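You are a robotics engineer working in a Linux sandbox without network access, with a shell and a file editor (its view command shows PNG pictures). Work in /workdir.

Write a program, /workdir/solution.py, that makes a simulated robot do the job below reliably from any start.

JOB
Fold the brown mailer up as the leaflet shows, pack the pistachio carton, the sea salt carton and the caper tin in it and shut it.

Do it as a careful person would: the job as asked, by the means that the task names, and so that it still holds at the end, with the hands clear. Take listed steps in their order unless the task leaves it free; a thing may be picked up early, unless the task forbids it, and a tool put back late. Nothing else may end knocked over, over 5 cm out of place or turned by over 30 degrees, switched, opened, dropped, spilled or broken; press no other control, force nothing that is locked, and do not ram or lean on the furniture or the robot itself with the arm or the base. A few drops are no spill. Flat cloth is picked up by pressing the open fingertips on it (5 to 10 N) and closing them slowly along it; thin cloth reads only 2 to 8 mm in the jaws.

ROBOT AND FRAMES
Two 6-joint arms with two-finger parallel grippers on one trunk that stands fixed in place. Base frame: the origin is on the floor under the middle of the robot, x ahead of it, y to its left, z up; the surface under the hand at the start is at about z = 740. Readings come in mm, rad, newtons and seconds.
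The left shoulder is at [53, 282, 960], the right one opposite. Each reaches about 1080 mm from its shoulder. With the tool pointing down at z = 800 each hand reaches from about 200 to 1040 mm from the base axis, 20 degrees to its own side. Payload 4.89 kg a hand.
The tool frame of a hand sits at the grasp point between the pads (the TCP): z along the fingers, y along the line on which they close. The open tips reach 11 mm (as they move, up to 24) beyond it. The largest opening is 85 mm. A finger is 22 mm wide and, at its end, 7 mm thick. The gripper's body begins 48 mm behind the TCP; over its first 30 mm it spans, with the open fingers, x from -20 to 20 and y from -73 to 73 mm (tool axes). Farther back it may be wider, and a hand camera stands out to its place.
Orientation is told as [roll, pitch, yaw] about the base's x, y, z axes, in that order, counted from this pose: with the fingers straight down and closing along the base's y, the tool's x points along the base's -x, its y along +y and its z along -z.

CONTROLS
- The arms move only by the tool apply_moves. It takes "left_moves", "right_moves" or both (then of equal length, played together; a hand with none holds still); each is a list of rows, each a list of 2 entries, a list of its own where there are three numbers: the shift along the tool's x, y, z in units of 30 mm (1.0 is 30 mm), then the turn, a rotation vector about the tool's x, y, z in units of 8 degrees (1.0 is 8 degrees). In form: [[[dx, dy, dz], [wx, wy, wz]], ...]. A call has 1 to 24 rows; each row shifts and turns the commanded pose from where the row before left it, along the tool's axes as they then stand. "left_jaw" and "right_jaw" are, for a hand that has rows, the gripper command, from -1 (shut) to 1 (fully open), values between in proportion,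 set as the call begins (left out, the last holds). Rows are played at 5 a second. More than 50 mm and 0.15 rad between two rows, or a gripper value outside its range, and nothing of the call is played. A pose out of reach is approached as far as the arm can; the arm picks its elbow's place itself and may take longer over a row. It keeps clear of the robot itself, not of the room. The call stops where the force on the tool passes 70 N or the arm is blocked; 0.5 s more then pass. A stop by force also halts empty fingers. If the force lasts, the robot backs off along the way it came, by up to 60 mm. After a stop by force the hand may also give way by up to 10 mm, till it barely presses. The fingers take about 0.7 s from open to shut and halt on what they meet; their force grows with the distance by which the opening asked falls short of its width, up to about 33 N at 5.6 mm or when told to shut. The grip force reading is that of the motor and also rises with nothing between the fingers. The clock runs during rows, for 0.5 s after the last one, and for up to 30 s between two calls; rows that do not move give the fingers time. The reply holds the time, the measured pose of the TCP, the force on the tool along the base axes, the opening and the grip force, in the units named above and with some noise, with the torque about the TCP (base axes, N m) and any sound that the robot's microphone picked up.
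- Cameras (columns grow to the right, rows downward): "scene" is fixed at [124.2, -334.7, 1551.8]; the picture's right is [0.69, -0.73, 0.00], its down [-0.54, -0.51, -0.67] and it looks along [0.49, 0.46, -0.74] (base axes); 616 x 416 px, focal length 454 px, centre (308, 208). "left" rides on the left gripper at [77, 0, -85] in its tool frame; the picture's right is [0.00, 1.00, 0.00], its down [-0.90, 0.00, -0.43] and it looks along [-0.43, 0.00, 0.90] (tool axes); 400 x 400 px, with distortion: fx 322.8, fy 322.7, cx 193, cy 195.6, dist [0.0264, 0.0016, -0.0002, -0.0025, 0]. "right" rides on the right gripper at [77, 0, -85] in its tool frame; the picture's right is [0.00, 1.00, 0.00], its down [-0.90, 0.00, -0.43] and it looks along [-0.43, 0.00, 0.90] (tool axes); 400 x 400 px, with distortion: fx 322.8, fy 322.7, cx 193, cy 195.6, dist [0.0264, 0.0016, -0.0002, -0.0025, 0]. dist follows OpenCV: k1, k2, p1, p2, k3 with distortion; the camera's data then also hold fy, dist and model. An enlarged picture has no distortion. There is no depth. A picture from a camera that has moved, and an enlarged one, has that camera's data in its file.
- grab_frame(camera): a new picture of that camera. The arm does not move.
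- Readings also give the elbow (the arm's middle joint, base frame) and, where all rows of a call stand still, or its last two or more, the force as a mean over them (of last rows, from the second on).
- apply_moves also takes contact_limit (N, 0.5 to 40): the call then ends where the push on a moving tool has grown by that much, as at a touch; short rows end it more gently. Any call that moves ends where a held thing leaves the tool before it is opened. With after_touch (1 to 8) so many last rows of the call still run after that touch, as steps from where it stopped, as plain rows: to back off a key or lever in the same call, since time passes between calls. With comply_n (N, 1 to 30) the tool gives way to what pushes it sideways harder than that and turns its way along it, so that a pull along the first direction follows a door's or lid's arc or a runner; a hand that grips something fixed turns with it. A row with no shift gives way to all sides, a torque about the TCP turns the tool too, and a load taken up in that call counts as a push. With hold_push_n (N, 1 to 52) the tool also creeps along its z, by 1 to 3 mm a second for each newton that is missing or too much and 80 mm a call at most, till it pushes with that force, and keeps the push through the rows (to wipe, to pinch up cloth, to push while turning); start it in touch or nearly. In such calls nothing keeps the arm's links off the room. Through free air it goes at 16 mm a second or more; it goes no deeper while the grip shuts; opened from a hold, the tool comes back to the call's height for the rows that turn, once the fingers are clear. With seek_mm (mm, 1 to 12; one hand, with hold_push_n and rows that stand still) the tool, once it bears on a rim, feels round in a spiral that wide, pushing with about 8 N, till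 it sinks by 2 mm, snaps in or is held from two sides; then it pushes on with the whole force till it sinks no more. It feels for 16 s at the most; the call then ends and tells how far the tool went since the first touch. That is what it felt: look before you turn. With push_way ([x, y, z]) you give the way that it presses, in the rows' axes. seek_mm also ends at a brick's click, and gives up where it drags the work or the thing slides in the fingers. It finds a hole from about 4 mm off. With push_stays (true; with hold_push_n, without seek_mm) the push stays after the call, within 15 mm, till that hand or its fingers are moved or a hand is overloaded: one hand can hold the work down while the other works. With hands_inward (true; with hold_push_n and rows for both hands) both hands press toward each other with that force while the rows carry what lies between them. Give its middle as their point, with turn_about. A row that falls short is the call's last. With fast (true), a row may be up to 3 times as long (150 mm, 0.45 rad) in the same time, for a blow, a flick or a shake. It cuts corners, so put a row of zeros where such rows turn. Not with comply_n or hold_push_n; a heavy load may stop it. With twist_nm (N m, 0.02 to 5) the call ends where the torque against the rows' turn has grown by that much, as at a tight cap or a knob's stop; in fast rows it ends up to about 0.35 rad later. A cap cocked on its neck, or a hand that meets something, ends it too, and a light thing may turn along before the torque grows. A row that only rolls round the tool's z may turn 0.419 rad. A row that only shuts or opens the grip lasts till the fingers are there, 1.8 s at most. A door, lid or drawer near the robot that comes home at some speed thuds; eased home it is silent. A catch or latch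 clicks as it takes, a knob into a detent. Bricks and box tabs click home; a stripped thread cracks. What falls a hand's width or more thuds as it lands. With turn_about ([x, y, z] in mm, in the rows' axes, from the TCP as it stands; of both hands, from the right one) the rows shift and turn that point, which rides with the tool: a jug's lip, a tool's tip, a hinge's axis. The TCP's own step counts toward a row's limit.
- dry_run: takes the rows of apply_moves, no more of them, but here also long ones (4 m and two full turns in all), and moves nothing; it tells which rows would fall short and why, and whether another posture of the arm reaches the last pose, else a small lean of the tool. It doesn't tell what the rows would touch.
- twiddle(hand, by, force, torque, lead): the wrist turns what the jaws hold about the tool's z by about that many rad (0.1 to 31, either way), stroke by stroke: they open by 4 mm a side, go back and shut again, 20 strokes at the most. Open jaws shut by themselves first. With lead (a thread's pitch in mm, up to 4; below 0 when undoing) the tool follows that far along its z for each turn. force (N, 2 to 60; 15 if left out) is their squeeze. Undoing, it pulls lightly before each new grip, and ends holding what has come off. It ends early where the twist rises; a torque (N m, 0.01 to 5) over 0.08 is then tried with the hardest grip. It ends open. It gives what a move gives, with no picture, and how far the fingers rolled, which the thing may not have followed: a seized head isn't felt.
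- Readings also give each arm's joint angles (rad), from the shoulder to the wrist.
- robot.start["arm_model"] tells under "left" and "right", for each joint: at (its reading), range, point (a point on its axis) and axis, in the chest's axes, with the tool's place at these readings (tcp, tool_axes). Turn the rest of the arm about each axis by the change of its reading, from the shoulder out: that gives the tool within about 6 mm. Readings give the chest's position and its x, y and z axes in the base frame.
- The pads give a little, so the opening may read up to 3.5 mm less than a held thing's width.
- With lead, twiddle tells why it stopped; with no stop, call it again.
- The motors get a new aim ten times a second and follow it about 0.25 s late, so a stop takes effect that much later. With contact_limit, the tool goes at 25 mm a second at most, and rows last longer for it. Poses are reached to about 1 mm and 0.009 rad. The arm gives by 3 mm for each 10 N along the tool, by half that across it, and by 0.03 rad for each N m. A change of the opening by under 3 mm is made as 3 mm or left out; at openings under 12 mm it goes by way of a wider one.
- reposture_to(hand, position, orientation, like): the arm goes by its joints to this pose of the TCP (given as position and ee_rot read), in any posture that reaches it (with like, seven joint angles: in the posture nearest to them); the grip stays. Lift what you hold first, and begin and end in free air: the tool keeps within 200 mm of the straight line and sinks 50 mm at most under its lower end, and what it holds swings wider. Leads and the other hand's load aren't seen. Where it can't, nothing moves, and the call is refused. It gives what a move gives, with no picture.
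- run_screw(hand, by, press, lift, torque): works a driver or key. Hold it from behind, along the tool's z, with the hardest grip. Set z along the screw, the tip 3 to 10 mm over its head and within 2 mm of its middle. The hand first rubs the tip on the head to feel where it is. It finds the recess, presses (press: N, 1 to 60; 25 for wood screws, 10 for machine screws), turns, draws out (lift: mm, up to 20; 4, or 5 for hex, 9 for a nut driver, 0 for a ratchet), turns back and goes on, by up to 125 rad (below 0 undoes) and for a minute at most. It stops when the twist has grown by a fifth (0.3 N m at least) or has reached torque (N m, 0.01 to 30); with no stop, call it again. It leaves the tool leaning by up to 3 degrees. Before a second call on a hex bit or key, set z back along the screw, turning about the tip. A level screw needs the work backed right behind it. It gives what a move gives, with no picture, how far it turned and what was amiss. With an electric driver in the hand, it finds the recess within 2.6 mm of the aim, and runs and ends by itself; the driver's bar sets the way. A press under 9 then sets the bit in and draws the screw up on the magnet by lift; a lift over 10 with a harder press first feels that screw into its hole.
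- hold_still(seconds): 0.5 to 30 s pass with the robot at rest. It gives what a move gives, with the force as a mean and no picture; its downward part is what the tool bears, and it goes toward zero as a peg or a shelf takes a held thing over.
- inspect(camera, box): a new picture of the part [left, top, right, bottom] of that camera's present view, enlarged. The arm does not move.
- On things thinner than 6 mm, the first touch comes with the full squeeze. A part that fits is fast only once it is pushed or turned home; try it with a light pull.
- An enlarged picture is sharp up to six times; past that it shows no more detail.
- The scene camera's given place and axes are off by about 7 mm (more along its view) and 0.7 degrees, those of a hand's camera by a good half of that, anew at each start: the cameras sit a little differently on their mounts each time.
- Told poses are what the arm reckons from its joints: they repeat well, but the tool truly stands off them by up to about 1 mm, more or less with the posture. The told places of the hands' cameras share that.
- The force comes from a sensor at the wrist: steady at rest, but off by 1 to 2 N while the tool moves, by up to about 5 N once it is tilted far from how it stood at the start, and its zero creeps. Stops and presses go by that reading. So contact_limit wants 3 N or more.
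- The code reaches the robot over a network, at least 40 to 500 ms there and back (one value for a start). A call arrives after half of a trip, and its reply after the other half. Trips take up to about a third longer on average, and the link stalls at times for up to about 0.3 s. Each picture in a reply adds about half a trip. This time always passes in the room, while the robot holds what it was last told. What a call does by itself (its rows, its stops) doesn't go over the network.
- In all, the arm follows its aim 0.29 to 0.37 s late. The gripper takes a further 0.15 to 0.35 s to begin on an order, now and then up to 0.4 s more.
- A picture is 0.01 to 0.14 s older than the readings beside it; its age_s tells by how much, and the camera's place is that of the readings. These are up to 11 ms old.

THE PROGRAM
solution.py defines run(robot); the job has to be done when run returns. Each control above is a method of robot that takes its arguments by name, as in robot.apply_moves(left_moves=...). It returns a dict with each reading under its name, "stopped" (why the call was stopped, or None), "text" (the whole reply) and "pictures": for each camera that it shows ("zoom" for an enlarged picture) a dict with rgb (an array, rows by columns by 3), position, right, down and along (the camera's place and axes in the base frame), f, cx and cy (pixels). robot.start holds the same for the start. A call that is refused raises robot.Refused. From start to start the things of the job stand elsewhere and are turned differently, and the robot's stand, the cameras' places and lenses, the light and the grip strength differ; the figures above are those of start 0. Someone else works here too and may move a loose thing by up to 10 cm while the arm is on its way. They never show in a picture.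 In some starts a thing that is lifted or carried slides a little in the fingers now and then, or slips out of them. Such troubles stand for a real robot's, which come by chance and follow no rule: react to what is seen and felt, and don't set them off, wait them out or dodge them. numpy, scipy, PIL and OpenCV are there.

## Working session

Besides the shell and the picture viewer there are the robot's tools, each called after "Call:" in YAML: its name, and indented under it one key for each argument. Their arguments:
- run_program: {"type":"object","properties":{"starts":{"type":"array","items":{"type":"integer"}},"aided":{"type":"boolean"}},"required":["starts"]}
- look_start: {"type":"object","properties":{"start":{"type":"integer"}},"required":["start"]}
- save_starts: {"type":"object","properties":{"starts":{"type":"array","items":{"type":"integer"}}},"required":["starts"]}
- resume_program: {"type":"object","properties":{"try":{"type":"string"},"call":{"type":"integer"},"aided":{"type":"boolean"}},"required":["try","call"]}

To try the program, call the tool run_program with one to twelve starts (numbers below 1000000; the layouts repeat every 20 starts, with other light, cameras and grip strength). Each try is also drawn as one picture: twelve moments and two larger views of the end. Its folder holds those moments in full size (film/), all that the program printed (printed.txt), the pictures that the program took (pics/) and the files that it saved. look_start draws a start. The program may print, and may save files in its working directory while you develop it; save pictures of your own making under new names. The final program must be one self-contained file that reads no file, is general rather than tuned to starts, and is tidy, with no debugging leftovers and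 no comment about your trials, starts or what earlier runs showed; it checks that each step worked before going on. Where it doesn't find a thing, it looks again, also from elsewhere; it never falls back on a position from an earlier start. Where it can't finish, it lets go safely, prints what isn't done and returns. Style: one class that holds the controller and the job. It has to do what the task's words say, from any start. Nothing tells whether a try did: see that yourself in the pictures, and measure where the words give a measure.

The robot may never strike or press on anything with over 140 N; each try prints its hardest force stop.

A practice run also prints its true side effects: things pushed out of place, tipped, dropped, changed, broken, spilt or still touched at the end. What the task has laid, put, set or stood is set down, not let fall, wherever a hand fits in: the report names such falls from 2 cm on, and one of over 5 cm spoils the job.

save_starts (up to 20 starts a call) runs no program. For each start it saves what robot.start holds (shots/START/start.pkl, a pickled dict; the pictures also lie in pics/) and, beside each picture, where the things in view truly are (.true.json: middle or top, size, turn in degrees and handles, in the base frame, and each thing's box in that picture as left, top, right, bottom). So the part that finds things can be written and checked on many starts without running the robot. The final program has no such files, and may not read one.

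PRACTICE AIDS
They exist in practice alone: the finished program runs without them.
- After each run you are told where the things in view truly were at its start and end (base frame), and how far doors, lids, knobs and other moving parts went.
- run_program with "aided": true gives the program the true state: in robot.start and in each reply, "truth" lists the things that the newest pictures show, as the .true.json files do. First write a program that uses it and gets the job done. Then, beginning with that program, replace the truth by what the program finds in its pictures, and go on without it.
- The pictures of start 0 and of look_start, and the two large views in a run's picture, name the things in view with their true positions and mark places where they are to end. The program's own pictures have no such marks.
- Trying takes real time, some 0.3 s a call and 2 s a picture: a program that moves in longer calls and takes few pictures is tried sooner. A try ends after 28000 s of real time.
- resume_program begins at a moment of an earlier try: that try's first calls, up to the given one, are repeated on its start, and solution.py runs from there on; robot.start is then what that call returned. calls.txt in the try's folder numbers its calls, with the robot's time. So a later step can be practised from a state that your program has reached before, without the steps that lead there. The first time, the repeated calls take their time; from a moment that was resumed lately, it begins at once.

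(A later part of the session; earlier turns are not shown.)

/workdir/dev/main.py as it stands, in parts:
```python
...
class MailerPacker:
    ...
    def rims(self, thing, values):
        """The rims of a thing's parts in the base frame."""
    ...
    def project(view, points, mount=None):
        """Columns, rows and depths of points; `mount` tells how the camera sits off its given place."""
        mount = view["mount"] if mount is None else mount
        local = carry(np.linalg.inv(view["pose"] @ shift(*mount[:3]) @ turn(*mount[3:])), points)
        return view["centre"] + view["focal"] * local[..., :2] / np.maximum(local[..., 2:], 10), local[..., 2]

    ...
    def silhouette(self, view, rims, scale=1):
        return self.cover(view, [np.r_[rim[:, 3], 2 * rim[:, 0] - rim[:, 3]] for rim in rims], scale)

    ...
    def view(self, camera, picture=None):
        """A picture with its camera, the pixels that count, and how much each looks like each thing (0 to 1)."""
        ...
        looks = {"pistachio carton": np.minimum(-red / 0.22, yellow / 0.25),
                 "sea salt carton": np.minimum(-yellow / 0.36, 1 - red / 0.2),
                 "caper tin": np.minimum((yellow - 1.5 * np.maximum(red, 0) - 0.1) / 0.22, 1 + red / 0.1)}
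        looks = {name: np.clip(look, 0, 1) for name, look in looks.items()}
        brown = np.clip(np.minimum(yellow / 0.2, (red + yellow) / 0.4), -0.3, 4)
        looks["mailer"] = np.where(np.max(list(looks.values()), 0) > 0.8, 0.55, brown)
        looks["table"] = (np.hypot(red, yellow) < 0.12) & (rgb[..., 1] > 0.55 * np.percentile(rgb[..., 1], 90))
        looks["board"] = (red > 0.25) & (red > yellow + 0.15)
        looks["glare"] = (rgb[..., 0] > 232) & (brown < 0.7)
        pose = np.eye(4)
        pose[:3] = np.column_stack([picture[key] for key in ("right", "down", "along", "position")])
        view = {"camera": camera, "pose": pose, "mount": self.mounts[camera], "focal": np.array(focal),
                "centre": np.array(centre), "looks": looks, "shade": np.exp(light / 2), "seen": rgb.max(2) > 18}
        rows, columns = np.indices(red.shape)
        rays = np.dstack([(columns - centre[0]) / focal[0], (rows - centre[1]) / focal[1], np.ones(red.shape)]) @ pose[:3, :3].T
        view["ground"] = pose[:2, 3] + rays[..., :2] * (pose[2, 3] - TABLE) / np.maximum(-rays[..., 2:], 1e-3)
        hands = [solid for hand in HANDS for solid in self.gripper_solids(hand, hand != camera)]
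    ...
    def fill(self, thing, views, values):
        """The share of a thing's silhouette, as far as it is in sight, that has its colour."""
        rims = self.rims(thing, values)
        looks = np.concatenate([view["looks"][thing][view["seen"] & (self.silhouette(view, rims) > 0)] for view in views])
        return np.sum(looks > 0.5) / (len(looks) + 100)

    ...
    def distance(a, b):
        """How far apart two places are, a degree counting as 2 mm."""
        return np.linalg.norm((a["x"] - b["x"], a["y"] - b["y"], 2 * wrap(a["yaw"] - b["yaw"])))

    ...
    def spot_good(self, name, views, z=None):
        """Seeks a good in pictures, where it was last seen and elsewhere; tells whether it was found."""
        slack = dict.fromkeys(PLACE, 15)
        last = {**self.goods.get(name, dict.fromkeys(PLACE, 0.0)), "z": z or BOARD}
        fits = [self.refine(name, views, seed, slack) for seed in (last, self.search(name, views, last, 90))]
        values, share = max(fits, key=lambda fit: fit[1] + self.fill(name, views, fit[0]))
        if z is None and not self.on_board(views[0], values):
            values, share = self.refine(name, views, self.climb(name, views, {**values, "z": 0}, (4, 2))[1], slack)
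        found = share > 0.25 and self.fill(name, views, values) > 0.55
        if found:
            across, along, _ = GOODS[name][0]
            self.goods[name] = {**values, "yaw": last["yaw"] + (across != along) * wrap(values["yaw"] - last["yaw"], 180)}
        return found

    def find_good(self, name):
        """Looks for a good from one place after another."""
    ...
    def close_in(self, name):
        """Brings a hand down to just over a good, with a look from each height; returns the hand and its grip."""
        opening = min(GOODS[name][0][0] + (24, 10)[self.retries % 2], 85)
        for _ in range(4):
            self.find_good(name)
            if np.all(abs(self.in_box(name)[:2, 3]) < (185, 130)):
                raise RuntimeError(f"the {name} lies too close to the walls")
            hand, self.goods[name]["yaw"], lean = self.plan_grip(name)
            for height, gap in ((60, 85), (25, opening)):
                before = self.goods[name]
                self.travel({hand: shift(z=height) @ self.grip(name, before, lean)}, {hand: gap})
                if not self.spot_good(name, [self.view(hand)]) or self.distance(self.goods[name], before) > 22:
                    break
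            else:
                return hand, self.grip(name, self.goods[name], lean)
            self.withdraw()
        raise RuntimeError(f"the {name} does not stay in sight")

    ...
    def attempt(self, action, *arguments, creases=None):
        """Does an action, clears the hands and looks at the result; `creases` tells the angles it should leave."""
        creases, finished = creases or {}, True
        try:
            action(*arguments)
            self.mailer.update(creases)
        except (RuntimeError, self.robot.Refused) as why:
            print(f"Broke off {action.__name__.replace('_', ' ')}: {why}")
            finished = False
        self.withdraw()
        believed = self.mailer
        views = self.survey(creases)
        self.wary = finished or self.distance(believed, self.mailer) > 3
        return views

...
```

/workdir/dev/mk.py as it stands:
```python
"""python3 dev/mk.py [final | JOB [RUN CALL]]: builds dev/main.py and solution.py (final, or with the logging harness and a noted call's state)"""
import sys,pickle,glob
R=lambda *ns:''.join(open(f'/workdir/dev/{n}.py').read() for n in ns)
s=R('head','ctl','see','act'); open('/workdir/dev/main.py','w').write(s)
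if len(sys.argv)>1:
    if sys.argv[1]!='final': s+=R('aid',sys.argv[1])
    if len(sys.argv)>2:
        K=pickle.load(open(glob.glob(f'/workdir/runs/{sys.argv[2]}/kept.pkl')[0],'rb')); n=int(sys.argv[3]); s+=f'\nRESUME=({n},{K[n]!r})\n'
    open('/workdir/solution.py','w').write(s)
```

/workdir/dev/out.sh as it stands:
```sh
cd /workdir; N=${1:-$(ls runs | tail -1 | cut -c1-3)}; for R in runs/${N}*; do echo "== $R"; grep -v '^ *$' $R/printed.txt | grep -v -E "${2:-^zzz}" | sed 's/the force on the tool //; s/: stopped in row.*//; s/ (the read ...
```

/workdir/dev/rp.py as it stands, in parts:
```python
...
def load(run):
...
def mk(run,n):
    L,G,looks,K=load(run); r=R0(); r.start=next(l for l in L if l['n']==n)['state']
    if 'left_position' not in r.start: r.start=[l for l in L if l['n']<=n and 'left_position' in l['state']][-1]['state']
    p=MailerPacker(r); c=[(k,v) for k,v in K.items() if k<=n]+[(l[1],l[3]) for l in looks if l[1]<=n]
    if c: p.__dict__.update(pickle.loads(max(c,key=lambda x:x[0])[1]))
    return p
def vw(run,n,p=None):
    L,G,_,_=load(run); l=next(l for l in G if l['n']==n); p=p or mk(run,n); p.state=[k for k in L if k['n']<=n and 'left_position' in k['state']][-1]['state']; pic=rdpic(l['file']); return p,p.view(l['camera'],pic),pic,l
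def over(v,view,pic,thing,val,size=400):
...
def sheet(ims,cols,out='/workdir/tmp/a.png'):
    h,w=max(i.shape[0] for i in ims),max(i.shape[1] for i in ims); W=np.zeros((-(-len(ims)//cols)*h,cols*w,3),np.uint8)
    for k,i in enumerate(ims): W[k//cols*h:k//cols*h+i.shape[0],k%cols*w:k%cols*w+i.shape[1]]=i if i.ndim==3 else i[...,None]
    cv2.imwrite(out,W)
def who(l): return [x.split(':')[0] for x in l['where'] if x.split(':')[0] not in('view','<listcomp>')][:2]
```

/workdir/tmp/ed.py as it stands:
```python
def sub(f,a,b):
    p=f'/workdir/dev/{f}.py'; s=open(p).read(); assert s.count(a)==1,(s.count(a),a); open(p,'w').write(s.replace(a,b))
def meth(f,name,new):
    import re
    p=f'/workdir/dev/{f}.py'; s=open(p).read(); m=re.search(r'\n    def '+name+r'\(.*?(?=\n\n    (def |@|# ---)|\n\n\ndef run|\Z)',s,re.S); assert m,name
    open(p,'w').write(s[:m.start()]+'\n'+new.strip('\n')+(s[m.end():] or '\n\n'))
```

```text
truly, at the end (base frame, mm): brown mailer right wall top middle [512.0, 105.0, 809.0], turned to 90.6 degrees (shut 90.0, open 0.0); brown mailer left wall top middle [510.0, 305.0, 810.0], turned to 89.0 degrees (shut 90.0, open 0.0); brown mailer right outer wall middle [512.0, 101.0, 776.0], turned to 89.6 degrees (shut 90.0, open 0.0); brown mailer left outer wall middle [510.0, 308.0, 776.0], turned to 89.6 degrees (shut 90.0, open 0.0); brown mailer right lid wing middle [512.0, 115.0, 782.0], turned to 94.5 degrees (shut 90.0, open 0.0); brown mailer left lid wing middle [511.0, 295.0, 782.0], turned to 94.1 degrees (shut 90.0, open 0.0); brown mailer right inner wall middle [512.0, 108.0, 776.0], turned to 88.8 degrees (shut 90.0, open 0.0); brown mailer left inner wall middle [510.0, 301.0, 776.0], turned to 90.4 degrees (shut 90.0, open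 0.0); brown mailer lid middle [511.0, 205.0, 807.0], turned to 91.0 degrees (shut 90.0, open 0.0); brown mailer front wall middle [447.0, 204.0, 775.0], turned to 89.2 degrees (shut 90.0, open 0.0); brown mailer tuck flap middle [450.0, 204.0, 774.0], turned to 88.6 degrees (shut 90.0, open 0.0); brown mailer back wall middle [574.0, 205.0, 776.0], turned to 91.1 degrees (shut 90.0, open 0.0); red parts board middle [577.0, -251.0, 744.0], turned 31.0 degrees
truly, parts that move: brown mailer left lid wing turns from 90 (shut) to 0 (open) degrees: 0 at the start, 0 to 170.8 on the way, 94.1 at the end; brown mailer left back ear turns from 90 (shut) to 0 (open) degrees: 0 at the start, -51 to 164.2 on the way, 89.6 at the end; brown mailer lid turns from 90 (shut) to 0 (open) degrees: 0 at the start, -4.1 to 91 on the way, 91 at the end; brown mailer back wall turns from 90 (shut) to 0 (open) degrees: -0 at the start, -0 to 153.7 on the way, 91.1 at the end; brown mailer tuck flap turns from 90 (shut) to 0 (open) degrees: -0 at the start, -0 to 111.9 on the way, 88.6 at the end; brown mailer left outer wall turns from 90 (shut) to 0 (open) degrees: 0 at the start, 0 to 91.1 on the way, 89.6 at the end; brown mailer left wall top turns from 90 (shut) to 0 (open) degrees: 0 at the start, -0.5 to 99.7 on the way, 89 at the end; brown mailer left inner wall turns from 90 (shut) to 0 (open) degrees: 0 at the start, 0 to 108.3 on the way, 90.4 at the end

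start 30: the program ran to its end; ended at 1074 s after 427 calls; force stops 0; side effects: none; picture: runs/035_start30/film.png
truly, at the start (base frame, mm): brown mailer middle [488.0, 145.0, 741.0], turned -55.0 degrees; pistachio carton middle [543.0, -327.0, 759.0], turned -11.0 degrees; brown mailer inside top [492.0, 147.0, 743.0], turned -55.0 degrees; sea salt carton middle [554.0, -248.0, 758.0], turned -8.0 degrees; caper tin middle [566.0, -164.0, 758.0], turned -8.0 degrees; brown mailer back wall middle [569.0, 201.0, 741.0], turned to -0.0 degrees (shut 90.0, open 0.0); brown mailer right back ear middle [641.0, 95.0, 741.0], turned to 0.0 degrees (shut 90.0, open 0.0); brown mailer right outer wall middle [567.0, 32.0, 741.0], turned to 0.0 degrees (shut 90.0, open 0.0); brown mailer lid middle [647.0, 256.0, 741.0], turned to -0.0 degrees (shut 90.0, open 0.0); brown mailer left back ear middle [493.0, 306.0, 741.0], turned to 0.0 degrees (shut 90.0, open 0.0); brown mailer front wall middle [408.0, 88.0, 741.0], turned to 0.0 degrees (shut 90.0, open 0.0); brown mailer left outer wall middle [409.0, 257.0, 741.0], turned to 0.0 degrees (shut 90.0, open 0.0); brown mailer right wall top middle [589.0, 2.0, 741.0], turned to 0.0 degrees (shut 90.0, open 0.0); brown mailer right lid wing middle [716.0, 161.0, 741.0], turned to 0.0 degrees (shut 90.0, open 0.0); red parts board middle [554.0, -248.0, 744.0], turned -8.0 degrees; brown mailer right front ear middle [483.0, -16.0, 741.0], turned to -0.0 degrees (shut 90.0, open 0.0)
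truly, at the end (base frame, mm): brown mailer middle [514.0, 203.0, 741.0], turned -90.0 degrees; brown mailer left wall top middle [515.0, 303.0, 809.0], turned to 91.5 degrees (shut 90.0, open 0.0); brown mailer right wall top middle [513.0, 102.0, 809.0], turned to 91.6 degrees (shut 90.0, open 0.0); brown mailer left outer wall middle [515.0, 306.0, 776.0], turned to 89.6 degrees (shut 90.0, open 0.0); brown mailer right outer wall middle [513.0, 99.0, 776.0], turned to 89.6 degrees (shut 90.0, open 0.0); brown mailer left lid wing middle [515.0, 293.0, 782.0], turned to 92.7 degrees (shut 90.0, open 0.0); brown mailer right lid wing middle [514.0, 112.0, 782.0], turned to 93.7 degrees (shut 90.0, open 0.0); brown mailer left inner wall middle [515.0, 299.0, 776.0], turned to 87.9 degrees (shut 90.0, open 0.0); brown mailer right inner wall middle [514.0, 106.0, 776.0], turned to 87.8 degrees (shut 90.0, open 0.0); brown mailer lid middle [514.0, 203.0, 807.0], turned to 91.0 degrees (shut 90.0, open 0.0); brown mailer front wall middle [450.0, 203.0, 775.0], turned to 89.2 degrees (shut 90.0, open 0.0); brown mailer tuck flap middle [453.0, 203.0, 774.0], turned to 88.6 degrees (shut 90.0, open 0.0); red parts board middle [554.0, -248.0, 744.0], turned -8.0 degrees; brown mailer back wall middle [578.0, 202.0, 776.0], turned to 91.1 degrees (shut 90.0, open 0.0); mailer leaflet middle [868.0, 53.0, 873.0], turned -100.0 degrees
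truly, parts that move: brown mailer back wall turns from 90 (shut) to 0 (open) degrees: -0 at the start, -0 to 153.8 on the way, 91.1 at the end; brown mailer right back ear turns from 90 (shut) to 0 (open) degrees: 0 at the start, -51.2 to 162.5 on the way, 89.6 at the end; brown mailer right outer wall turns from 90 (shut) to 0 (open) degrees: 0 at the start, 0 to 90.6 on the way, 89.6 at the end; brown mailer lid turns from 90 (shut) to 0 (open) degrees: -0 at the start, -4.3 to 91 on the way, 91 at the end; brown mailer left back ear turns from 90 (shut) to 0 (open) degrees: 0 at the start, -51.2 to 164.6 on the way, 89.6 at the end; brown mailer front wall turns from 90 (shut) to 0 (open) degrees: 0 at the start, 0 to 154.4 on the way, 89.2 at the end; brown mailer left outer wall turns from 90 (shut) to 0 (open) degrees: 0 at the start, 0 to 90.5 on the way, 89.6 at the end; brown mailer right wall top turns from 90 (shut) to 0 (open) degrees: 0 at the start, -0.3 to 98.1 on the way, 91.6 at the end

start 31: the program ran to its end; ended at 878 s after 413 calls; force stops 0; side effects: none; picture: runs/035_start31/film.png
truly, at the start (base frame, mm): brown mailer middle [406.0, 187.0, 741.0], turned -90.0 degrees; pistachio carton middle [340.0, -145.0, 759.0], turned -143.0 degrees; brown mailer inside top [410.0, 187.0, 743.0], turned -90.0 degrees; sea salt carton middle [392.0, -206.0, 758.0], turned -139.0 degrees; caper tin middle [447.0, -271.0, 758.0], turned -139.0 degrees; red parts board middle [392.0, -206.0, 744.0], turned -139.0 degrees; brown mailer lid middle [600.0, 188.0, 741.0], turned to -0.0 degrees (shut 90.0, open 0.0); brown mailer tuck flap middle [693.0, 189.0, 741.0], turned to -0.0 degrees (shut 90.0, open 0.0);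 brown mailer back wall middle [504.0, 188.0, 741.0], turned to -0.0 degrees (shut 90.0, open 0.0); brown mailer left lid wing middle [600.0, 306.0, 741.0], turned to 0.0 degrees (shut 90.0, open 0.0); brown mailer right lid wing middle [602.0, 71.0, 741.0], turned to 0.0 degrees (shut 90.0, open 0.0); mailer leaflet middle [837.0, 299.0, 873.0], turned -77.0 degrees; brown mailer left back ear middle [502.0, 317.0, 741.0], turned to 0.0 degrees (shut 90.0, open 0.0); brown mailer right back ear middle [503.0, 59.0, 741.0], turned to 0.0 degrees (shut 90.0, open 0.0); brown mailer right inner wall middle [407.0, -24.0, 741.0], turned to 0.0 degrees (shut 90.0, open 0.0); brown mailer right wall top middle [407.0, 12.0, 741.0], turned to 0.0 degrees (shut 90.0, open 0.0)
truly, at the end (base frame, mm): brown mailer left wall top middle [512.0, 303.0, 810.0], turned to 89.3 degrees (shut 90.0, open 0.0); brown mailer right wall top middle [517.0, 103.0, 809.0], turned to 90.9 degrees (shut 90.0, open 0.0); brown mailer left outer wall middle [512.0, 307.0, 776.0], turned to 89.6 degrees (shut 90.0, open 0.0); brown mailer left lid wing middle [513.0, 294.0, 782.0], turned to 92.1 degrees (shut 90.0, open 0.0); brown mailer right outer wall middle [517.0, 100.0, 776.0], turned to 89.6 degrees (shut 90.0, open 0.0); brown mailer right lid wing middle [517.0, 113.0, 782.0], turned to 94.2 degrees (shut 90.0, open 0.0); brown mailer left inner wall middle [512.0, 300.0, 776.0], turned to 90.1 degrees (shut 90.0, open 0.0); brown mailer right inner wall middle [517.0, 107.0, 776.0], turned to 88.5 degrees (shut 90.0, open 0.0); brown mailer lid middle [515.0, 203.0, 807.0], turned to 91.0 degrees (shut 90.0, open 0.0); red parts board middle [392.0, -206.0, 744.0], turned -139.0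 degrees; brown mailer front wall middle [450.0, 202.0, 775.0], turned to 89.2 degrees (shut 90.0, open 0.0); brown mailer tuck flap middle [453.0, 202.0, 774.0], turned to 88.6 degrees (shut 90.0, open 0.0); brown mailer back wall middle [578.0, 205.0, 776.0], turned to 91.1 degrees (shut 90.0, open 0.0); mailer leaflet middle [837.0, 299.0, 873.0], turned -77.0 degrees
truly, parts that move: brown mailer lid turns from 90 (shut) to 0 (open) degrees: -0 at the start, -5 to 91 on the way, 91 at the end; brown mailer tuck flap turns from 90 (shut) to 0 (open) degrees: -0 at the start, -0 to 108.3 on the way, 88.6 at the end; brown mailer back wall turns from 90 (shut) to 0 (open) degrees: -0 at the start, -0 to 154.2 on the way, 91.1 at the end; brown mailer left lid wing turns from 90 (shut) to 0 (open) degrees: 0 at the start, 0 to 168.2 on the way, 92.1 at the end; brown mailer right lid wing turns from 90 (shut) to 0 (open) degrees: 0 at the start, 0 to 170.7 on the way, 94.2 at the end; brown mailer left back ear turns from 90 (shut) to 0 (open) degrees: 0 at the start, -52.8 to 164 on the way, 89.6 at the end; brown mailer right back ear turns from 90 (shut) to 0 (open) degrees: 0 at the start, -52.8 to 162.1 on the way, 89.6 at the end; brown mailer right inner wall turns from 90 (shut) to 0 (open) degrees: 0 at the start, 0 to 112.9 on the way, 88.5 at the end

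start 36: the program ran to its end; ended at 839 s after 425 calls; force stops 0; side effects: none; picture: runs/035_start36/film.png
truly, at the start (base frame, mm): brown mailer middle [429.0, 128.0, 741.0], turned -86.0 degrees; pistachio carton middle [285.0, -318.0, 759.0], turned -84.0 degrees; brown mailer inside top [433.0, 129.0, 743.0], turned -86.0 degrees; sea salt carton middle [364.0, -305.0, 758.0], turned -81.0 degrees; caper tin middle [448.0, -292.0, 758.0], turned -81.0 degrees; brown mailer back wall middle [527.0, 135.0, 741.0], turned to -0.0 degrees (shut 90.0, open 0.0); brown mailer lid middle [623.0, 142.0, 741.0], turned to 0.0 degrees (shut 90.0, open 0.0); brown mailer right back ear middle [535.0, 7.0, 741.0], turned to 0.0 degrees (shut 90.0, open 0.0); brown mailer right lid wing middle [632.0, 25.0, 741.0], turned to 0.0 degrees (shut 90.0, open 0.0); brown mailer left back ear middle [517.0, 263.0, 741.0], turned to 0.0 degrees (shut 90.0, open 0.0); brown mailer left lid wing middle [616.0, 259.0, 741.0], turned to 0.0 degrees (shut 90.0, open 0.0); brown mailer right outer wall middle [439.0, -9.0, 741.0], turned to 0.0 degrees (shut 90.0, open 0.0); brown mailer tuck flap middle [716.0, 148.0, 741.0], turned to -0.0 degrees (shut 90.0, open 0.0); brown mailer left outer wall middle [420.0, 266.0, 741.0], turned to 0.0 degrees (shut 90.0, open 0.0); brown mailer right wall top middle [441.0, -46.0, 741.0], turned to 0.0 degrees (shut 90.0, open 0.0); brown mailer front wall middle [332.0, 122.0, 741.0], turned to 0.0 degrees (shut 90.0, open 0.0)
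truly, at the end (base frame, mm): brown mailer middle [514.0, 203.0, 741.0], turned -89.0 degrees; brown mailer right wall top middle [515.0, 103.0, 810.0], turned to 88.8 degrees (shut 90.0, open 0.0); brown mailer left wall top middle [513.0, 303.0, 809.0], turned to 92.5 degrees (shut 90.0, open 0.0); brown mailer left outer wall middle [513.0, 306.0, 776.0], turned to 89.6 degrees (shut 90.0, open 0.0); brown mailer right outer wall middle [515.0, 99.0, 776.0], turned to 89.6 degrees (shut 90.0, open 0.0); brown mailer left lid wing middle [514.0, 293.0, 782.0], turned to 93.4 degrees (shut 90.0, open 0.0); brown mailer right lid wing middle [515.0, 114.0, 782.0], turned to 97.7 degrees (shut 90.0, open 0.0); brown mailer right inner wall middle [515.0, 107.0, 776.0], turned to 90.6 degrees (shut 90.0, open 0.0); brown mailer left inner wall middle [514.0, 299.0, 776.0], turned to 86.9 degrees (shut 90.0, open 0.0); brown mailer lid middle [515.0, 203.0, 807.0], turned to 91.0 degrees (shut 90.0, open 0.0); brown mailer front wall middle [450.0, 202.0, 775.0], turned to 89.2 degrees (shut 90.0, open 0.0); brown mailer tuck flap middle [453.0, 202.0, 774.0], turned to 88.6 degrees (shut 90.0, open 0.0); brown mailer back wall middle [578.0, 203.0, 776.0], turned to 91.1 degrees (shut 90.0, open 0.0); red parts board middle [364.0, -305.0, 744.0], turned -81.0 degrees; mailer leaflet middle [858.0, 77.0, 873.0], turned -98.0 degrees
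truly, parts that move: brown mailer back wall turns from 90 (shut) to 0 (open) degrees: -0 at the start, -0 to 154 on the way, 91.1 at the end; brown mailer lid turns from 90 (shut) to 0 (open) degrees: 0 at the start, -4.4 to 91 on the way, 91 at the end; brown mailer right back ear turns from 90 (shut) to 0 (open) degrees: 0 at the start, -51.8 to 163.3 on the way, 89.6 at the end; brown mailer right lid wing turns from 90 (shut) to 0 (open) degrees: 0 at the start, 0 to 167.1 on the way, 97.7 at the end; brown mailer left back ear turns from 90 (shut) to 0 (open) degrees: 0 at the start, -51.8 to 164.4 on the way, 89.6 at the end; brown mailer left lid wing turns from 90 (shut) to 0 (open) degrees: 0 at the start, 0 to 169.4 on the way, 93.4 at the end; brown mailer right outer wall turns from 90 (shut) to 0 (open) degrees: 0 at the start, 0 to 90.7 on the way, 89.6 at the end; brown mailer tuck flap turns from 90 (shut) to 0 (open) degrees: -0 at the start, -0 to 110.9 on the way, 88.6 at the end

start 37: the program ran to its end; ended at 942 s after 405 calls; force stops 0; side effects: none; picture: runs/035_start37/film.png
truly, at the start (base frame, mm): brown mailer middle [464.0, 216.0, 741.0], turned -101.0 degrees; pistachio carton middle [553.0, -169.0, 759.0], turned 116.0 degrees; brown mailer inside top [468.0, 215.0, 743.0], turned -101.0 degrees; sea salt carton middle [483.0, -208.0, 758.0], turned 119.0 degrees; caper tin middle [409.0, -249.0, 758.0], turned 119.0 degrees; brown mailer back wall middle [560.0, 196.0, 741.0], turned to -0.0 degrees (shut 90.0, open 0.0); brown mailer left back ear middle [584.0, 323.0, 741.0], turned to 0.0 degrees (shut 90.0, open 0.0); brown mailer lid middle [654.0, 177.0, 741.0], turned to 0.0 degrees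 (shut 90.0, open 0.0); brown mailer left outer wall middle [491.0, 351.0, 741.0], turned to 0.0 degrees (shut 90.0, open 0.0); brown mailer left lid wing middle [678.0, 292.0, 741.0], turned to 0.0 degrees (shut 90.0, open 0.0); brown mailer right back ear middle [533.0, 70.0, 741.0], turned to 0.0 degrees (shut 90.0, open 0.0); brown mailer left wall top middle [498.0, 387.0, 741.0], turned to 0.0 degrees (shut 90.0, open 0.0); brown mailer right lid wing middle [632.0, 62.0, 741.0], turned to 0.0 degrees (shut 90.0, open 0.0); brown mailer front wall middle [368.0, 235.0, 741.0], turned to 0.0 degrees (shut 90.0, open 0.0); brown mailer right outer wall middle [436.0, 81.0, 741.0], turned to 0.0 degrees (shut 90.0, open 0.0); brown mailer left inner wall middle [506.0, 423.0, 741.0], turned to 0.0 degrees (shut 90.0, open 0.0)
truly, at the end (base frame, mm): brown mailer middle [515.0, 203.0, 741.0], turned -89.0 degrees; brown mailer left wall top middle [513.0, 304.0, 809.0], turned to 91.1 degrees (shut 90.0, open 0.0); brown mailer right wall top middle [517.0, 103.0, 809.0], turned to 91.2 degrees (shut 90.0, open 0.0); brown mailer left outer wall middle [513.0, 307.0, 776.0], turned to 89.6 degrees (shut 90.0, open 0.0); brown mailer right outer wall middle [517.0, 100.0, 776.0], turned to 89.6 degrees (shut 90.0, open 0.0); brown mailer left lid wing middle [514.0, 294.0, 782.0], turned to 92.6 degrees (shut 90.0, open 0.0); brown mailer right lid wing middle [517.0, 113.0, 782.0], turned to 93.7 degrees (shut 90.0, open 0.0); brown mailer left inner wall middle [513.0, 300.0, 776.0], turned to 88.3 degrees (shut 90.0, open 0.0); brown mailer right inner wall middle [517.0, 107.0, 776.0], turned to 88.2 degrees (shut 90.0, open 0.0); brown mailer lid middle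 [515.0, 203.0, 807.0], turned to 91.0 degrees (shut 90.0, open 0.0); red parts board middle [483.0, -208.0, 744.0], turned 119.0 degrees; brown mailer front wall middle [451.0, 202.0, 775.0], turned to 89.2 degrees (shut 90.0, open 0.0); brown mailer tuck flap middle [454.0, 202.0, 774.0], turned to 88.6 degrees (shut 90.0, open 0.0); brown mailer back wall middle [578.0, 205.0, 776.0], turned to 91.1 degrees (shut 90.0, open 0.0)
truly, parts that move: brown mailer back wall turns from 90 (shut) to 0 (open) degrees: -0 at the start, -0 to 154.3 on the way, 91.1 at the end; brown mailer left back ear turns from 90 (shut) to 0 (open) degrees: 0 at the start, -53.1 to 163.6 on the way, 89.6 at the end; brown mailer lid turns from 90 (shut) to 0 (open) degrees: 0 at the start, -5.1 to 91.1 on the way, 91 at the end; brown mailer left outer wall turns from 90 (shut) to 0 (open) degrees: 0 at the start, 0 to 90.4 on the way, 89.6 at the end; brown mailer left lid wing turns from 90 (shut) to 0 (open) degrees: 0 at the start, 0 to 167.5 on the way, 92.6 at the end; brown mailer right back ear turns from 90 (shut) to 0 (open) degrees: 0 at the start, -53.1 to 163 on the way, 89.6 at the end; brown mailer left wall top turns from 90 (shut) to 0 (open) degrees: 0 at the start, -0.5 to 99.7 on the way, 91.1 at the end; brown mailer right lid wing turns from 90 (shut) to 0 (open) degrees: 0 at the start, 0 to 170.3 on the way, 93.7 at the end

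start 38: the program ran to its end; ended at 904 s after 435 calls; force stops 0; side effects: none; picture: runs/035_start38/film.png
truly, at the start (base frame, mm): brown mailer middle [423.0, 251.0, 741.0], turned -136.0 degrees; pistachio carton middle [422.0, -182.0, 759.0], turned 22.0 degrees; brown mailer inside top [426.0, 248.0, 743.0], turned -136.0 degrees; sea salt carton middle [388.0, -110.0, 758.0], turned 25.0 degrees; caper tin middle [352.0, -33.0, 758.0], turned 25.0 degrees; brown mailer left back ear middle [583.0, 269.0, 741.0], turned to 0.0 degrees (shut 90.0, open 0.0); brown mailer left outer wall middle [523.0, 345.0, 741.0], turned to 0.0 degrees (shut 90.0, open 0.0); brown mailer left wall top middle [550.0, 371.0, 741.0], turned to 0.0 degrees (shut 90.0, open 0.0); brown mailer left inner wall middle [577.0, 397.0, 741.0], turned to 0.0 degrees (shut 90.0, open 0.0); brown mailer left lid wing middle [643.0, 190.0, 741.0], turned to 0.0 degrees (shut 90.0, open 0.0); brown mailer left front ear middle [450.0, 409.0, 741.0], turned to -0.0 degrees (shut 90.0, open 0.0); brown mailer back wall middle [491.0, 180.0, 741.0], turned to -0.0 degrees (shut 90.0, open 0.0); mailer leaflet middle [858.0, 270.0, 873.0], turned -98.0 degrees; brown mailer lid middle [557.0, 110.0, 741.0], turned to 0.0 degrees (shut 90.0, open 0.0); red parts board middle [388.0, -110.0, 744.0], turned 25.0 degrees; brown mailer front wall middle [356.0, 322.0, 741.0], turned to 0.0 degrees (shut 90.0, open 0.0)
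truly, at the end (base frame, mm): brown mailer middle [514.0, 205.0, 741.0], turned -91.0 degrees; brown mailer left wall top middle [515.0, 306.0, 809.0], turned to 93.7 degrees (shut 90.0, open 0.0); brown mailer right wall top middle [512.0, 105.0, 810.0], turned to 89.7 degrees (shut 90.0, open 0.0); brown mailer left outer wall middle [515.0, 309.0, 776.0], turned to 89.6 degrees (shut 90.0, open 0.0); brown mailer left lid wing middle [516.0, 297.0, 782.0], turned to 92.0 degrees (shut 90.0, open 0.0); brown mailer right outer wall middle [512.0, 102.0, 776.0], turned to 89.6 degrees (shut 90.0, open 0.0); brown mailer right lid wing middle [512.0, 114.0, 782.0], turned to 91.5 degrees (shut 90.0, open 0.0); brown mailer left inner wall middle [515.0, 302.0, 776.0], turned to 85.7 degrees (shut 90.0, open 0.0); brown mailer right inner wall middle [512.0, 109.0, 776.0], turned to 89.7 degrees (shut 90.0, open 0.0); red parts board middle [388.0, -110.0, 744.0], turned 25.0 degrees; brown mailer lid middle [514.0, 205.0, 807.0], turned to 91.0 degrees (shut 90.0, open 0.0); brown mailer front wall middle [449.0, 207.0, 775.0], turned to 89.2 degrees (shut 90.0, open 0.0); brown mailer tuck flap middle [452.0, 207.0, 774.0], turned to 88.6 degrees (shut 90.0, open 0.0); brown mailer back wall middle [577.0, 204.0, 776.0], turned to 91.1 degrees (shut 90.0, open 0.0); mailer leaflet middle [858.0, 270.0, 873.0], turned -98.0 degrees
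truly, parts that move: brown mailer left back ear turns from 90 (shut) to 0 (open) degrees: 0 at the start, -53.8 to 164.6 on the way, 89.6 at the end; brown mailer left outer wall turns from 90 (shut) to 0 (open) degrees: 0 at the start, 0 to 90.8 on the way, 89.6 at the end; brown mailer left wall top turns from 90 (shut) to 0 (open) degrees: 0 at the start, -0.5 to 99.7 on the way, 93.7 at the end; brown mailer left inner wall turns from 90 (shut) to 0 (open) degrees: 0 at the start, 0 to 110.3 on the way, 85.7 at the end; brown mailer left lid wing turns from 90 (shut) to 0 (open) degrees: 0 at the start, 0 to 167.2 on the way, 92 at the end; brown mailer left front ear turns from 90 (shut) to 0 (open) degrees: -0 at the start, -56.2 to 163.3 on the way, 89.6 at the end; brown mailer back wall turns from 90 (shut) to 0 (open) degrees: -0 at the start, -0 to 154.5 on the way, 91.1 at the end; brown mailer lid turns from 90 (shut) to 0 (open) degrees: 0 at the start, -5.1 to 91 on the way, 91 at the end

start 39: the program ran to its end; ended at 835 s after 412 calls; force stops 0; side effects: none; picture: runs/035_start39/film.png
truly, at the start (base frame, mm): brown mailer middle [383.0, 235.0, 741.0], turned -68.0 degrees; pistachio carton middle [442.0, -154.0, 759.0], turned -154.0 degrees; brown mailer inside top [387.0, 236.0, 743.0], turned -68.0 degrees; sea salt carton middle [481.0, -224.0, 758.0], turned -151.0 degrees; caper tin middle [523.0, -298.0, 758.0], turned -151.0 degrees; brown mailer lid middle [563.0, 309.0, 741.0], turned to 0.0 degrees (shut 90.0, open 0.0); brown mailer tuck flap middle [649.0, 344.0, 741.0], turned to -0.0 degrees (shut 90.0, open 0.0); brown mailer back wall middle [474.0, 272.0, 741.0], turned to -0.0 degrees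 (shut 90.0, open 0.0); brown mailer right lid wing middle [608.0, 201.0, 741.0], turned to 0.0 degrees (shut 90.0, open 0.0); brown mailer left lid wing middle [519.0, 418.0, 741.0], turned to 0.0 degrees (shut 90.0, open 0.0); brown mailer right back ear middle [522.0, 153.0, 741.0], turned to 0.0 degrees (shut 90.0, open 0.0); mailer leaflet middle [842.0, 278.0, 873.0], turned -92.0 degrees; brown mailer left back ear middle [423.0, 391.0, 741.0], turned to 0.0 degrees (shut 90.0, open 0.0); red parts board middle [481.0, -224.0, 744.0], turned -151.0 degrees; brown mailer right outer wall middle [435.0, 108.0, 741.0], turned to 0.0 degrees (shut 90.0, open 0.0); brown mailer left outer wall middle [331.0, 362.0, 741.0], turned to 0.0 degrees (shut 90.0, open 0.0)
truly, at the end (base frame, mm): brown mailer middle [512.0, 205.0, 741.0], turned -87.0 degrees; brown mailer right wall top middle [517.0, 105.0, 810.0], turned to 89.8 degrees (shut 90.0, open 0.0); brown mailer left wall top middle [506.0, 305.0, 809.0], turned to 92.4 degrees (shut 90.0, open 0.0); brown mailer right outer wall middle [518.0, 102.0, 776.0], turned to 89.6 degrees (shut 90.0, open 0.0); brown mailer left outer wall middle [506.0, 309.0, 776.0], turned to 89.6 degrees (shut 90.0, open 0.0); brown mailer right lid wing middle [517.0, 114.0, 782.0], turned to 91.2 degrees (shut 90.0, open 0.0); brown mailer left lid wing middle [507.0, 296.0, 782.0], turned to 92.2 degrees (shut 90.0, open 0.0); brown mailer right inner wall middle [517.0, 109.0, 776.0], turned to 89.6 degrees (shut 90.0, open 0.0); brown mailer left inner wall middle [506.0, 302.0, 776.0], turned to 87.0 degrees (shut 90.0, open 0.0); brown mailer lid middle [512.0, 205.0, 807.0], turned to 91.0 degrees (shut 90.0, open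 0.0); red parts board middle [481.0, -224.0, 744.0], turned -151.0 degrees; brown mailer front wall middle [447.0, 202.0, 775.0], turned to 89.2 degrees (shut 90.0, open 0.0); brown mailer tuck flap middle [450.0, 202.0, 774.0], turned to 88.6 degrees (shut 90.0, open 0.0); brown mailer back wall middle [575.0, 209.0, 776.0], turned to 91.1 degrees (shut 90.0, open 0.0); mailer leaflet middle [842.0, 278.0, 873.0], turned -92.0 degrees
truly, parts that move: brown mailer lid turns from 90 (shut) to 0 (open) degrees: 0 at the start, -4.6 to 91 on the way, 91 at the end; brown mailer tuck flap turns from 90 (shut) to 0 (open) degrees: -0 at the start, -0 to 108.9 on the way, 88.6 at the end; brown mailer back wall turns from 90 (shut) to 0 (open) degrees: -0 at the start, -0 to 154 on the way, 91.1 at the end; brown mailer right lid wing turns from 90 (shut) to 0 (open) degrees: 0 at the start, 0 to 166.6 on the way, 91.2 at the end; brown mailer left lid wing turns from 90 (shut) to 0 (open) degrees: 0 at the start, 0 to 167.7 on the way, 92.2 at the end; brown mailer right back ear turns from 90 (shut) to 0 (open) degrees: 0 at the start, -52.1 to 163.8 on the way, 89.6 at the end; brown mailer left back ear turns from 90 (shut) to 0 (open) degrees: 0 at the start, -52.1 to 163.9 on the way, 89.6 at the end; brown mailer right outer wall turns from 90 (shut) to 0 (open) degrees: 0 at the start, 0 to 90.7 on the way, 89.6 at the end
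```

```bash
cd /workdir; cp dev/main.py dev/main_v2.py; for R in runs/035*; do echo "== ${R#runs/}: $(grep -E 'Broke|Not done|OFF|saw|pack|shove|press_lid|reach|Trace|Error' $R/printed.txt | grep -v 'mailer is folded' | sed 's/ t=[0-9]*//; s/Broke off/BO/' | cut -c1-110 | tr '\n' ';') $(grep -c slide $R/printed.txt)sl $(grep -c '^#' $R/printed.txt)st"; done
```

```text
== 035_start12: #108 fold_ears_left lbe=85(saw 91) lfe=84;#169 roll_side_righ M=547,324,-92 rbe=90 riw=99(saw 91) row=90 rwt=80(saw 91);#206 roll_side_left M=547,318,-92 lbe=90 liw=96(saw 90) low=90 lwt=83(saw 90);#217 press_side_left liw=86(saw 90) lwt=95(saw 90);#253 pack_pist pc@-27,-1,14/-90;#265 shove_pist pc@-58,-2,14/-89;#289 pack_sea  ssc@20,29,13/0;#313 pack_cape ct@21,-23,13/49;#401 shut lfe=90(saw 85) rfe=90; 3sl 22st
== 035_start20: #181 roll_side_righ M=548,322,-92 riw=98(saw 90) row=90 rwt=82(saw 90);#215 roll_side_left M=548,317,-91 liw=99(saw 90) low=90 lwt=80(saw 90);#262 pack_pist pc@-27,1,14/90;#274 shove_pist pc@-57,-0,14/-89;#298 pack_sea  ssc@21,32,13/-0;BO pack: the caper tin does not stay in sight;#338 pack_cape;#380 pack_cape ct@22,-26,13/60;#469 shut lfe=90(saw 85) rfe=90; 4sl 24st
== 035_start23: #107 fold_ears_righ rbe=84(saw 90) rfe=84;#121 fold_ears_left lbe=83(saw 87) lfe=84;#184 roll_side_righ M=546,322,-92 rbe=90 riw=98(saw 90) row=90 rwt=82(saw 90);#219 roll_side_left M=547,317,-92 liw=97(saw 90) low=90 lwt=82(saw 90);#266 pack_pist pc@-27,1,14/90;#278 shove_pist pc@-57,1,14/-89;#309 pack_sea  ssc@21,29,13/-0;#333 pack_cape ct@20,-26,13/-17;#421 shut M=516,204,-89 lfe=90(saw 85) rfe=90(saw 85); 4sl 23st
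== 035_start24: #147 fold_ears_left lbe=85(saw 92) lfe=85;#209 roll_side_righ M=547,323,-92 rbe=90 riw=99(saw 90) row=90 rwt=80(saw 90);#245 roll_side_left M=547,317,-91 liw=95(saw 90) low=90 lwt=84(saw 90);#292 pack_pist lbe=90 pc@-27,1,14/-90;#304 shove_pist pc@-57,1,14/-89;#335 pack_sea  ssc@20,30,13/0;BO pack: the caper tin does not stay in sight;#375 pack_cape;BO pack: the caper tin does not stay in sight;#415 pack_cape;BO pack: the caper tin does not stay in sight;#455 pack_cape;BO pack: the caper tin does not stay in sight;#495 pack_cape;BO pack: the caper tin does not stay in sight;#535 pack_cape; 6sl 25st
== 035_start27: #94 fold_ears_righ rbe=84(saw 91) rfe=84;#171 roll_side_righ M=547,322,-92 riw=99(saw 90) row=90 rwt=80(saw 90);#213 roll_side_left M=547,316,-92 liw=96(saw 91) low=90 lwt=83(saw 91);#260 pack_pist pc@-26,-1,14/-90;#272 shove_pist pc@-58,-1,14/-89;#296 pack_sea  ssc@22,28,13/-0;#320 pack_cape ct@21,-24,13/-26;#408 shut M=518,202,-91 lfe=90(saw 85) rfe=90; 3sl 22st
== 035_start28: #107 fold_ears_righ rbe=85(saw 90) rfe=86;#182 roll_side_righ M=546,325,-92 rbe=90 riw=100(saw 91) row=90 rwt=79(saw 91);#217 roll_side_left M=547,319,-91 liw=98(saw 90) low=90 lwt=81(saw 90);#264 pack_pist pc@-27,0,14/-90;#276 shove_pist pc@-57,0,14/-89;#300 pack_sea  ssc@21,29,13/0;#324 pack_cape ct@21,-22,13/-59;#412 shut M=511,205,-90 lfe=90 rfe=90(saw 85); 4sl 23st
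== 035_start30: #107 fold_ears_righ bw=84 rbe=85(saw 93) rfe=86;#189 roll_side_righ M=545,322,-92 rbe=90 riw=99(saw 90) row=90 rwt=80(saw 90);#232 roll_side_left M=546,318,-91 lbe=90 liw=98(saw 90) low=90 lwt=81(saw 90);#279 pack_pist;#291 shove_pist pc@-59,-0,14/-89;#315 pack_sea  ssc@20,31,13/-0;#339 pack_cape ct@20,-22,13/82;#427 shut lfe=90(saw 85); 4sl 23st
== 035_start31: #107 fold_ears_righ rbe=84 rfe=85(saw 79);#121 fold_ears_left bw=85 lbe=84(saw 93) lfe=84;#182 roll_side_righ M=547,325,-92 riw=103(saw 90) row=90 rwt=76(saw 90);#195 press_side_righ rbe=90(saw 85) riw=88 rwt=91;#218 roll_side_left M=548,321,-91 liw=99(saw 90) low=90 lwt=80(saw 90);#265 pack_pist lbe=90 pc@-28,-1,14/-90;#277 shove_pist pc@-57,-2,14/-89;#301 pack_sea  ssc@21,30,13/0;#325 pack_cape ct@21,-26,13/-50;#413 shut lfe=90(saw 85) rfe=90(saw 79); 4sl 23st
== 035_start36: #94 fold_ears_righ rbe=83(saw 92) rfe=84;#108 fold_ears_left lbe=87(saw 93) lfe=83;#169 roll_side_righ M=547,324,-92 riw=106(saw 90) row=90 rwt=73(saw 90);#205 roll_side_left M=548,320,-91 liw=97(saw 90) low=90 lwt=82(saw 90);#258 pack_pist pc@-27,1,14/-90;#270 shove_pist pc@-56,1,14/-88;#296 pack_sea  ssc@21,30,13/-0;#320 pack_cape ct@21,-23,13/8;#377 fold_tuck tf=35(saw 15);#425 shut M=514,203,-89 lfe=90(saw 85) rfe=90(saw 85); 3sl 23st
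== 035_start37: #168 roll_side_righ M=547,323,-92 rbe=90(saw 85) riw=98(saw 90) row=90 rwt=81(saw 90);#203 roll_side_left M=548,319,-92 liw=97(saw 90) low=90 lwt=83(saw 90);#250 pack_pist pc@-28,1,14/-90;#262 shove_pist pc@-58,-0,14/-89;#293 pack_sea  ssc@21,29,13/0;#317 pack_cape ct@22,-22,13/30;#405 shut lfe=90(saw 85) rfe=90; 3sl 22st
== 035_start38: #194 roll_side_righ M=547,324,-92 rbe=90(saw 85) riw=98(saw 90) row=90 rwt=81(saw 90);#230 roll_side_left M=548,317,-92 lbe=90(saw 85) liw=98(saw 90) low=90 lwt=82(saw 90);#242 press_side_left liw=86 lwt=94(saw 89);#254 slide_box M=520,201,-90 OFF(-1.9,-0.4,-0.4);#278 pack_pist pc@-29,2,14/-90;#290 shove_pist pc@-58,1,14/-88;#314 pack_sea  ssc@21,31,13/-0;#347 pack_cape ct@21,-23,13/-61;#435 shut M=514,205,-91 lfe=90(saw 84) rfe=90; 5sl 24st
== 035_start39: #107 fold_ears_righ rbe=84 rfe=84(saw 79);#183 roll_side_righ M=547,322,-92 rbe=90 riw=98(saw 90) row=90 rwt=82(saw 90);#218 roll_side_left M=548,317,-92 liw=95(saw 90) low=90 lwt=84(saw 90);#265 pack_pist pc@-27,-1,14/90;#277 shove_pist pc@-58,-1,14/-89;#301 pack_sea  ssc@21,30,13/-0;#325 pack_cape ct@21,-23,13/-58;#412 shut M=512,205,-87 lfe=90(saw 85) rfe=90(saw 79); 4sl 23st
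```

```bash
cd /workdir && cat > tmp/q3.py <<'E'
import sys; sys.path.insert(0,'/workdir/dev')
from rp import *
ims=[]; name='caper tin'
for r,a in (('035_start24',335),('035_start20',298)):
  L,G,looks,K=load(r)
  for l in [l for l in G if l['n']>a][:3]:
    n=l['n']; p,v,pic,_=vw(r,n); t=l['all'][name]; tv=dict(x=t['centre'][0],y=t['centre'][1],z=8,yaw=0)
    S=p.silhouette(v,p.rims(name,tv))>0; print(r,n,who(l)[0],np.median(over(p,v,pic,name,None)[S],0)[::-1],np.round(p.white['right'],2),round(p.fill(name,[v],tv),2))
    u=p.project(v,np.array([t['centre']]))[0][0].astype(int); u=np.clip(u,100,300); cr=lambda im:im[u[1]-100:u[1]+100,u[0]-100:u[0]+100]
    ims+=[cr(over(p,v,pic,name,None)),cr((v['looks'][name]*255).astype(np.uint8))]
for n in (376,377):
    p=mk('035_start36',377); p,v,pic,_=vw('035_start36',n,p)
    ims+=[over(p,v,pic,'mailer',{**p.mailer,'tuck flap':a})[200:,(150 if n==376 else 50):][:,:200] for a in (15,35)]+[np.clip(v['looks']['mailer']*120+36,0,255).astype(np.uint8)[200:,(150 if n==376 else 50):][:,:200]*~v['looks']['glare'][200:,(150 if n==376 else 50):][:,:200]]
sheet(ims,6)
E
python3 tmp/q3.py
```

```text
035_start24 337 find_good [183. 163.  83.] [-0.02  0.01] 0.85
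035_start24 340 close_in [169. 151.  80.] [-0.02  0.01] 0.91
035_start24 342 close_in [177. 162. 112.] [-0.02  0.01] 0.46
035_start20 300 find_good [255. 231. 122.] [0.05 0.08] 0.86
035_start20 303 close_in [241. 218. 137.] [0.05 0.08] 0.83
035_start20 305 close_in [255. 235. 166.] [0.05 0.08] 0.47
```

View /workdir/tmp/a.png

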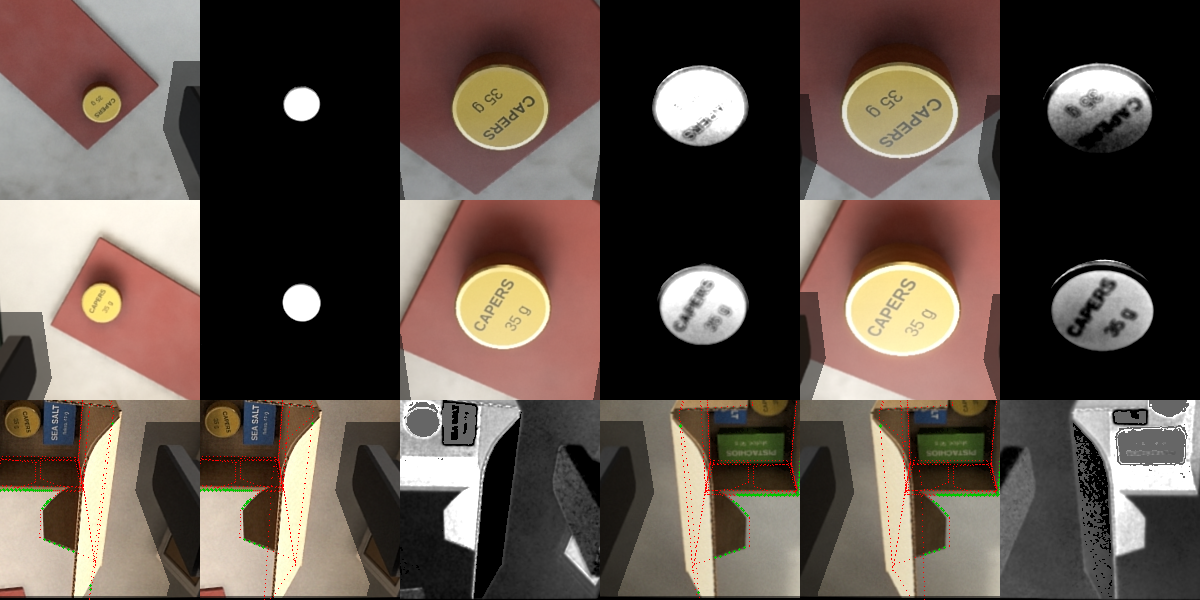

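```bash
cd /workdir/tmp && cat > e.py <<'E'
from ed import *
sub('act','''        found = share > 0.25 and self.fill(name, views, values) > 0.55
''','''        found = share > 0.25 and self.fill(name, views, values) > (0.35 if share > 0.7 else 0.55)
''')
sub('act','''        for _ in range(4):
            self.find_good(name)
''','''        missed = None
        for _ in range(4):
            self.find_good(name)
            unmoved = missed and self.distance(missed, self.goods[name]) < 12  # Then only a sheen hid it from close by.
''')
sub('act','''                if not self.spot_good(name, [self.view(hand)]) or self.distance(self.goods[name], before) > 22:
                    break
''','''                if not (self.spot_good(name, [self.view(hand)]) or unmoved) or self.distance(self.goods[name], before) > 22:
                    missed = before
                    break
''')
sub('see','(rgb[..., 0] > 232) &','(rgb[..., 0] > min(232, 1.1 * np.percentile(rgb[..., 0], 80))) &')
E
python3 e.py && cd .. && python3 dev/evg.py $(cd runs; ls -d 035*) 2>&1 | grep -v "find_good pist True None" | tail -24
```

```text
035_start20 354 close_in cape False True [0 0 0] [0. 0.]
('close_in', 'cape') 74 err [2.7 2.3 0. ] min share,fill [0. 0.]
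('close_in', 'pist') 24 err [1.9 2.1 0.5] min share,fill [0.89 0.88]
('close_in', 'sea ') 26 err [2.5 2.2 0.7] min share,fill [0.87 0.88]
('find_good', 'cape') 16 err [1.9 1.  0. ] min share,fill [1.  0.9]
('find_good', 'pist') 12 err [3.2 1.6 1. ] min share,fill [0.93 0.82]
('find_good', 'sea ') 28 err [2.4 2.1 2. ] min share,fill [0.93 0.83]
('lookout', 'cape') 11 err [2.3 1.6 0. ] min share,fill [0.74 0.91]
('lookout', 'pist') 53 err [2.2 1.8 1.6] min share,fill [0.48 0.82]
('lookout', 'sea ') 29 err [1.2 1.6 1.7] min share,fill [0.64 0.81]
```

```bash
cd /workdir && python3 dev/ev.py N $(cd runs; ls -d 035*) 034_start12 034_start9 034_start7 034_start6 2>&1 | tail -5
```

```text
35/27 91 rbe,rfe {'rbe': 12.1} 0.97; 35/36 391 tf {'tf': -6.3} 1.0; 35/39 104 NEG {'n_fe': 115.0} 1; 34/7 412 tf {'tf': -78.2} 0.85; 34/7 420 tf {'tf': -76.2} 0.64; 
x:-0.1±0.5 y:0.1±0.4 yaw:-0.0±0.2 bw:0.1±0.2 fw:-0.2±0.6 n_fw:-0.1±0.3 n_bw:0.7±0.2 n_be:1.8±1.1 n_fe:1.9±20.3 be:3.7±3.5 fe:0.7±1.8 n_ow:0.3±0.2 ow:0.5±0.4 n_lw:-0.2±0.2 lw:-1.3±0.6 n_tf:0.5±1.2 tf:-9.9±23.2 lid:-0.3±1.1 share [0.64 0.98 0.99] 454s
```

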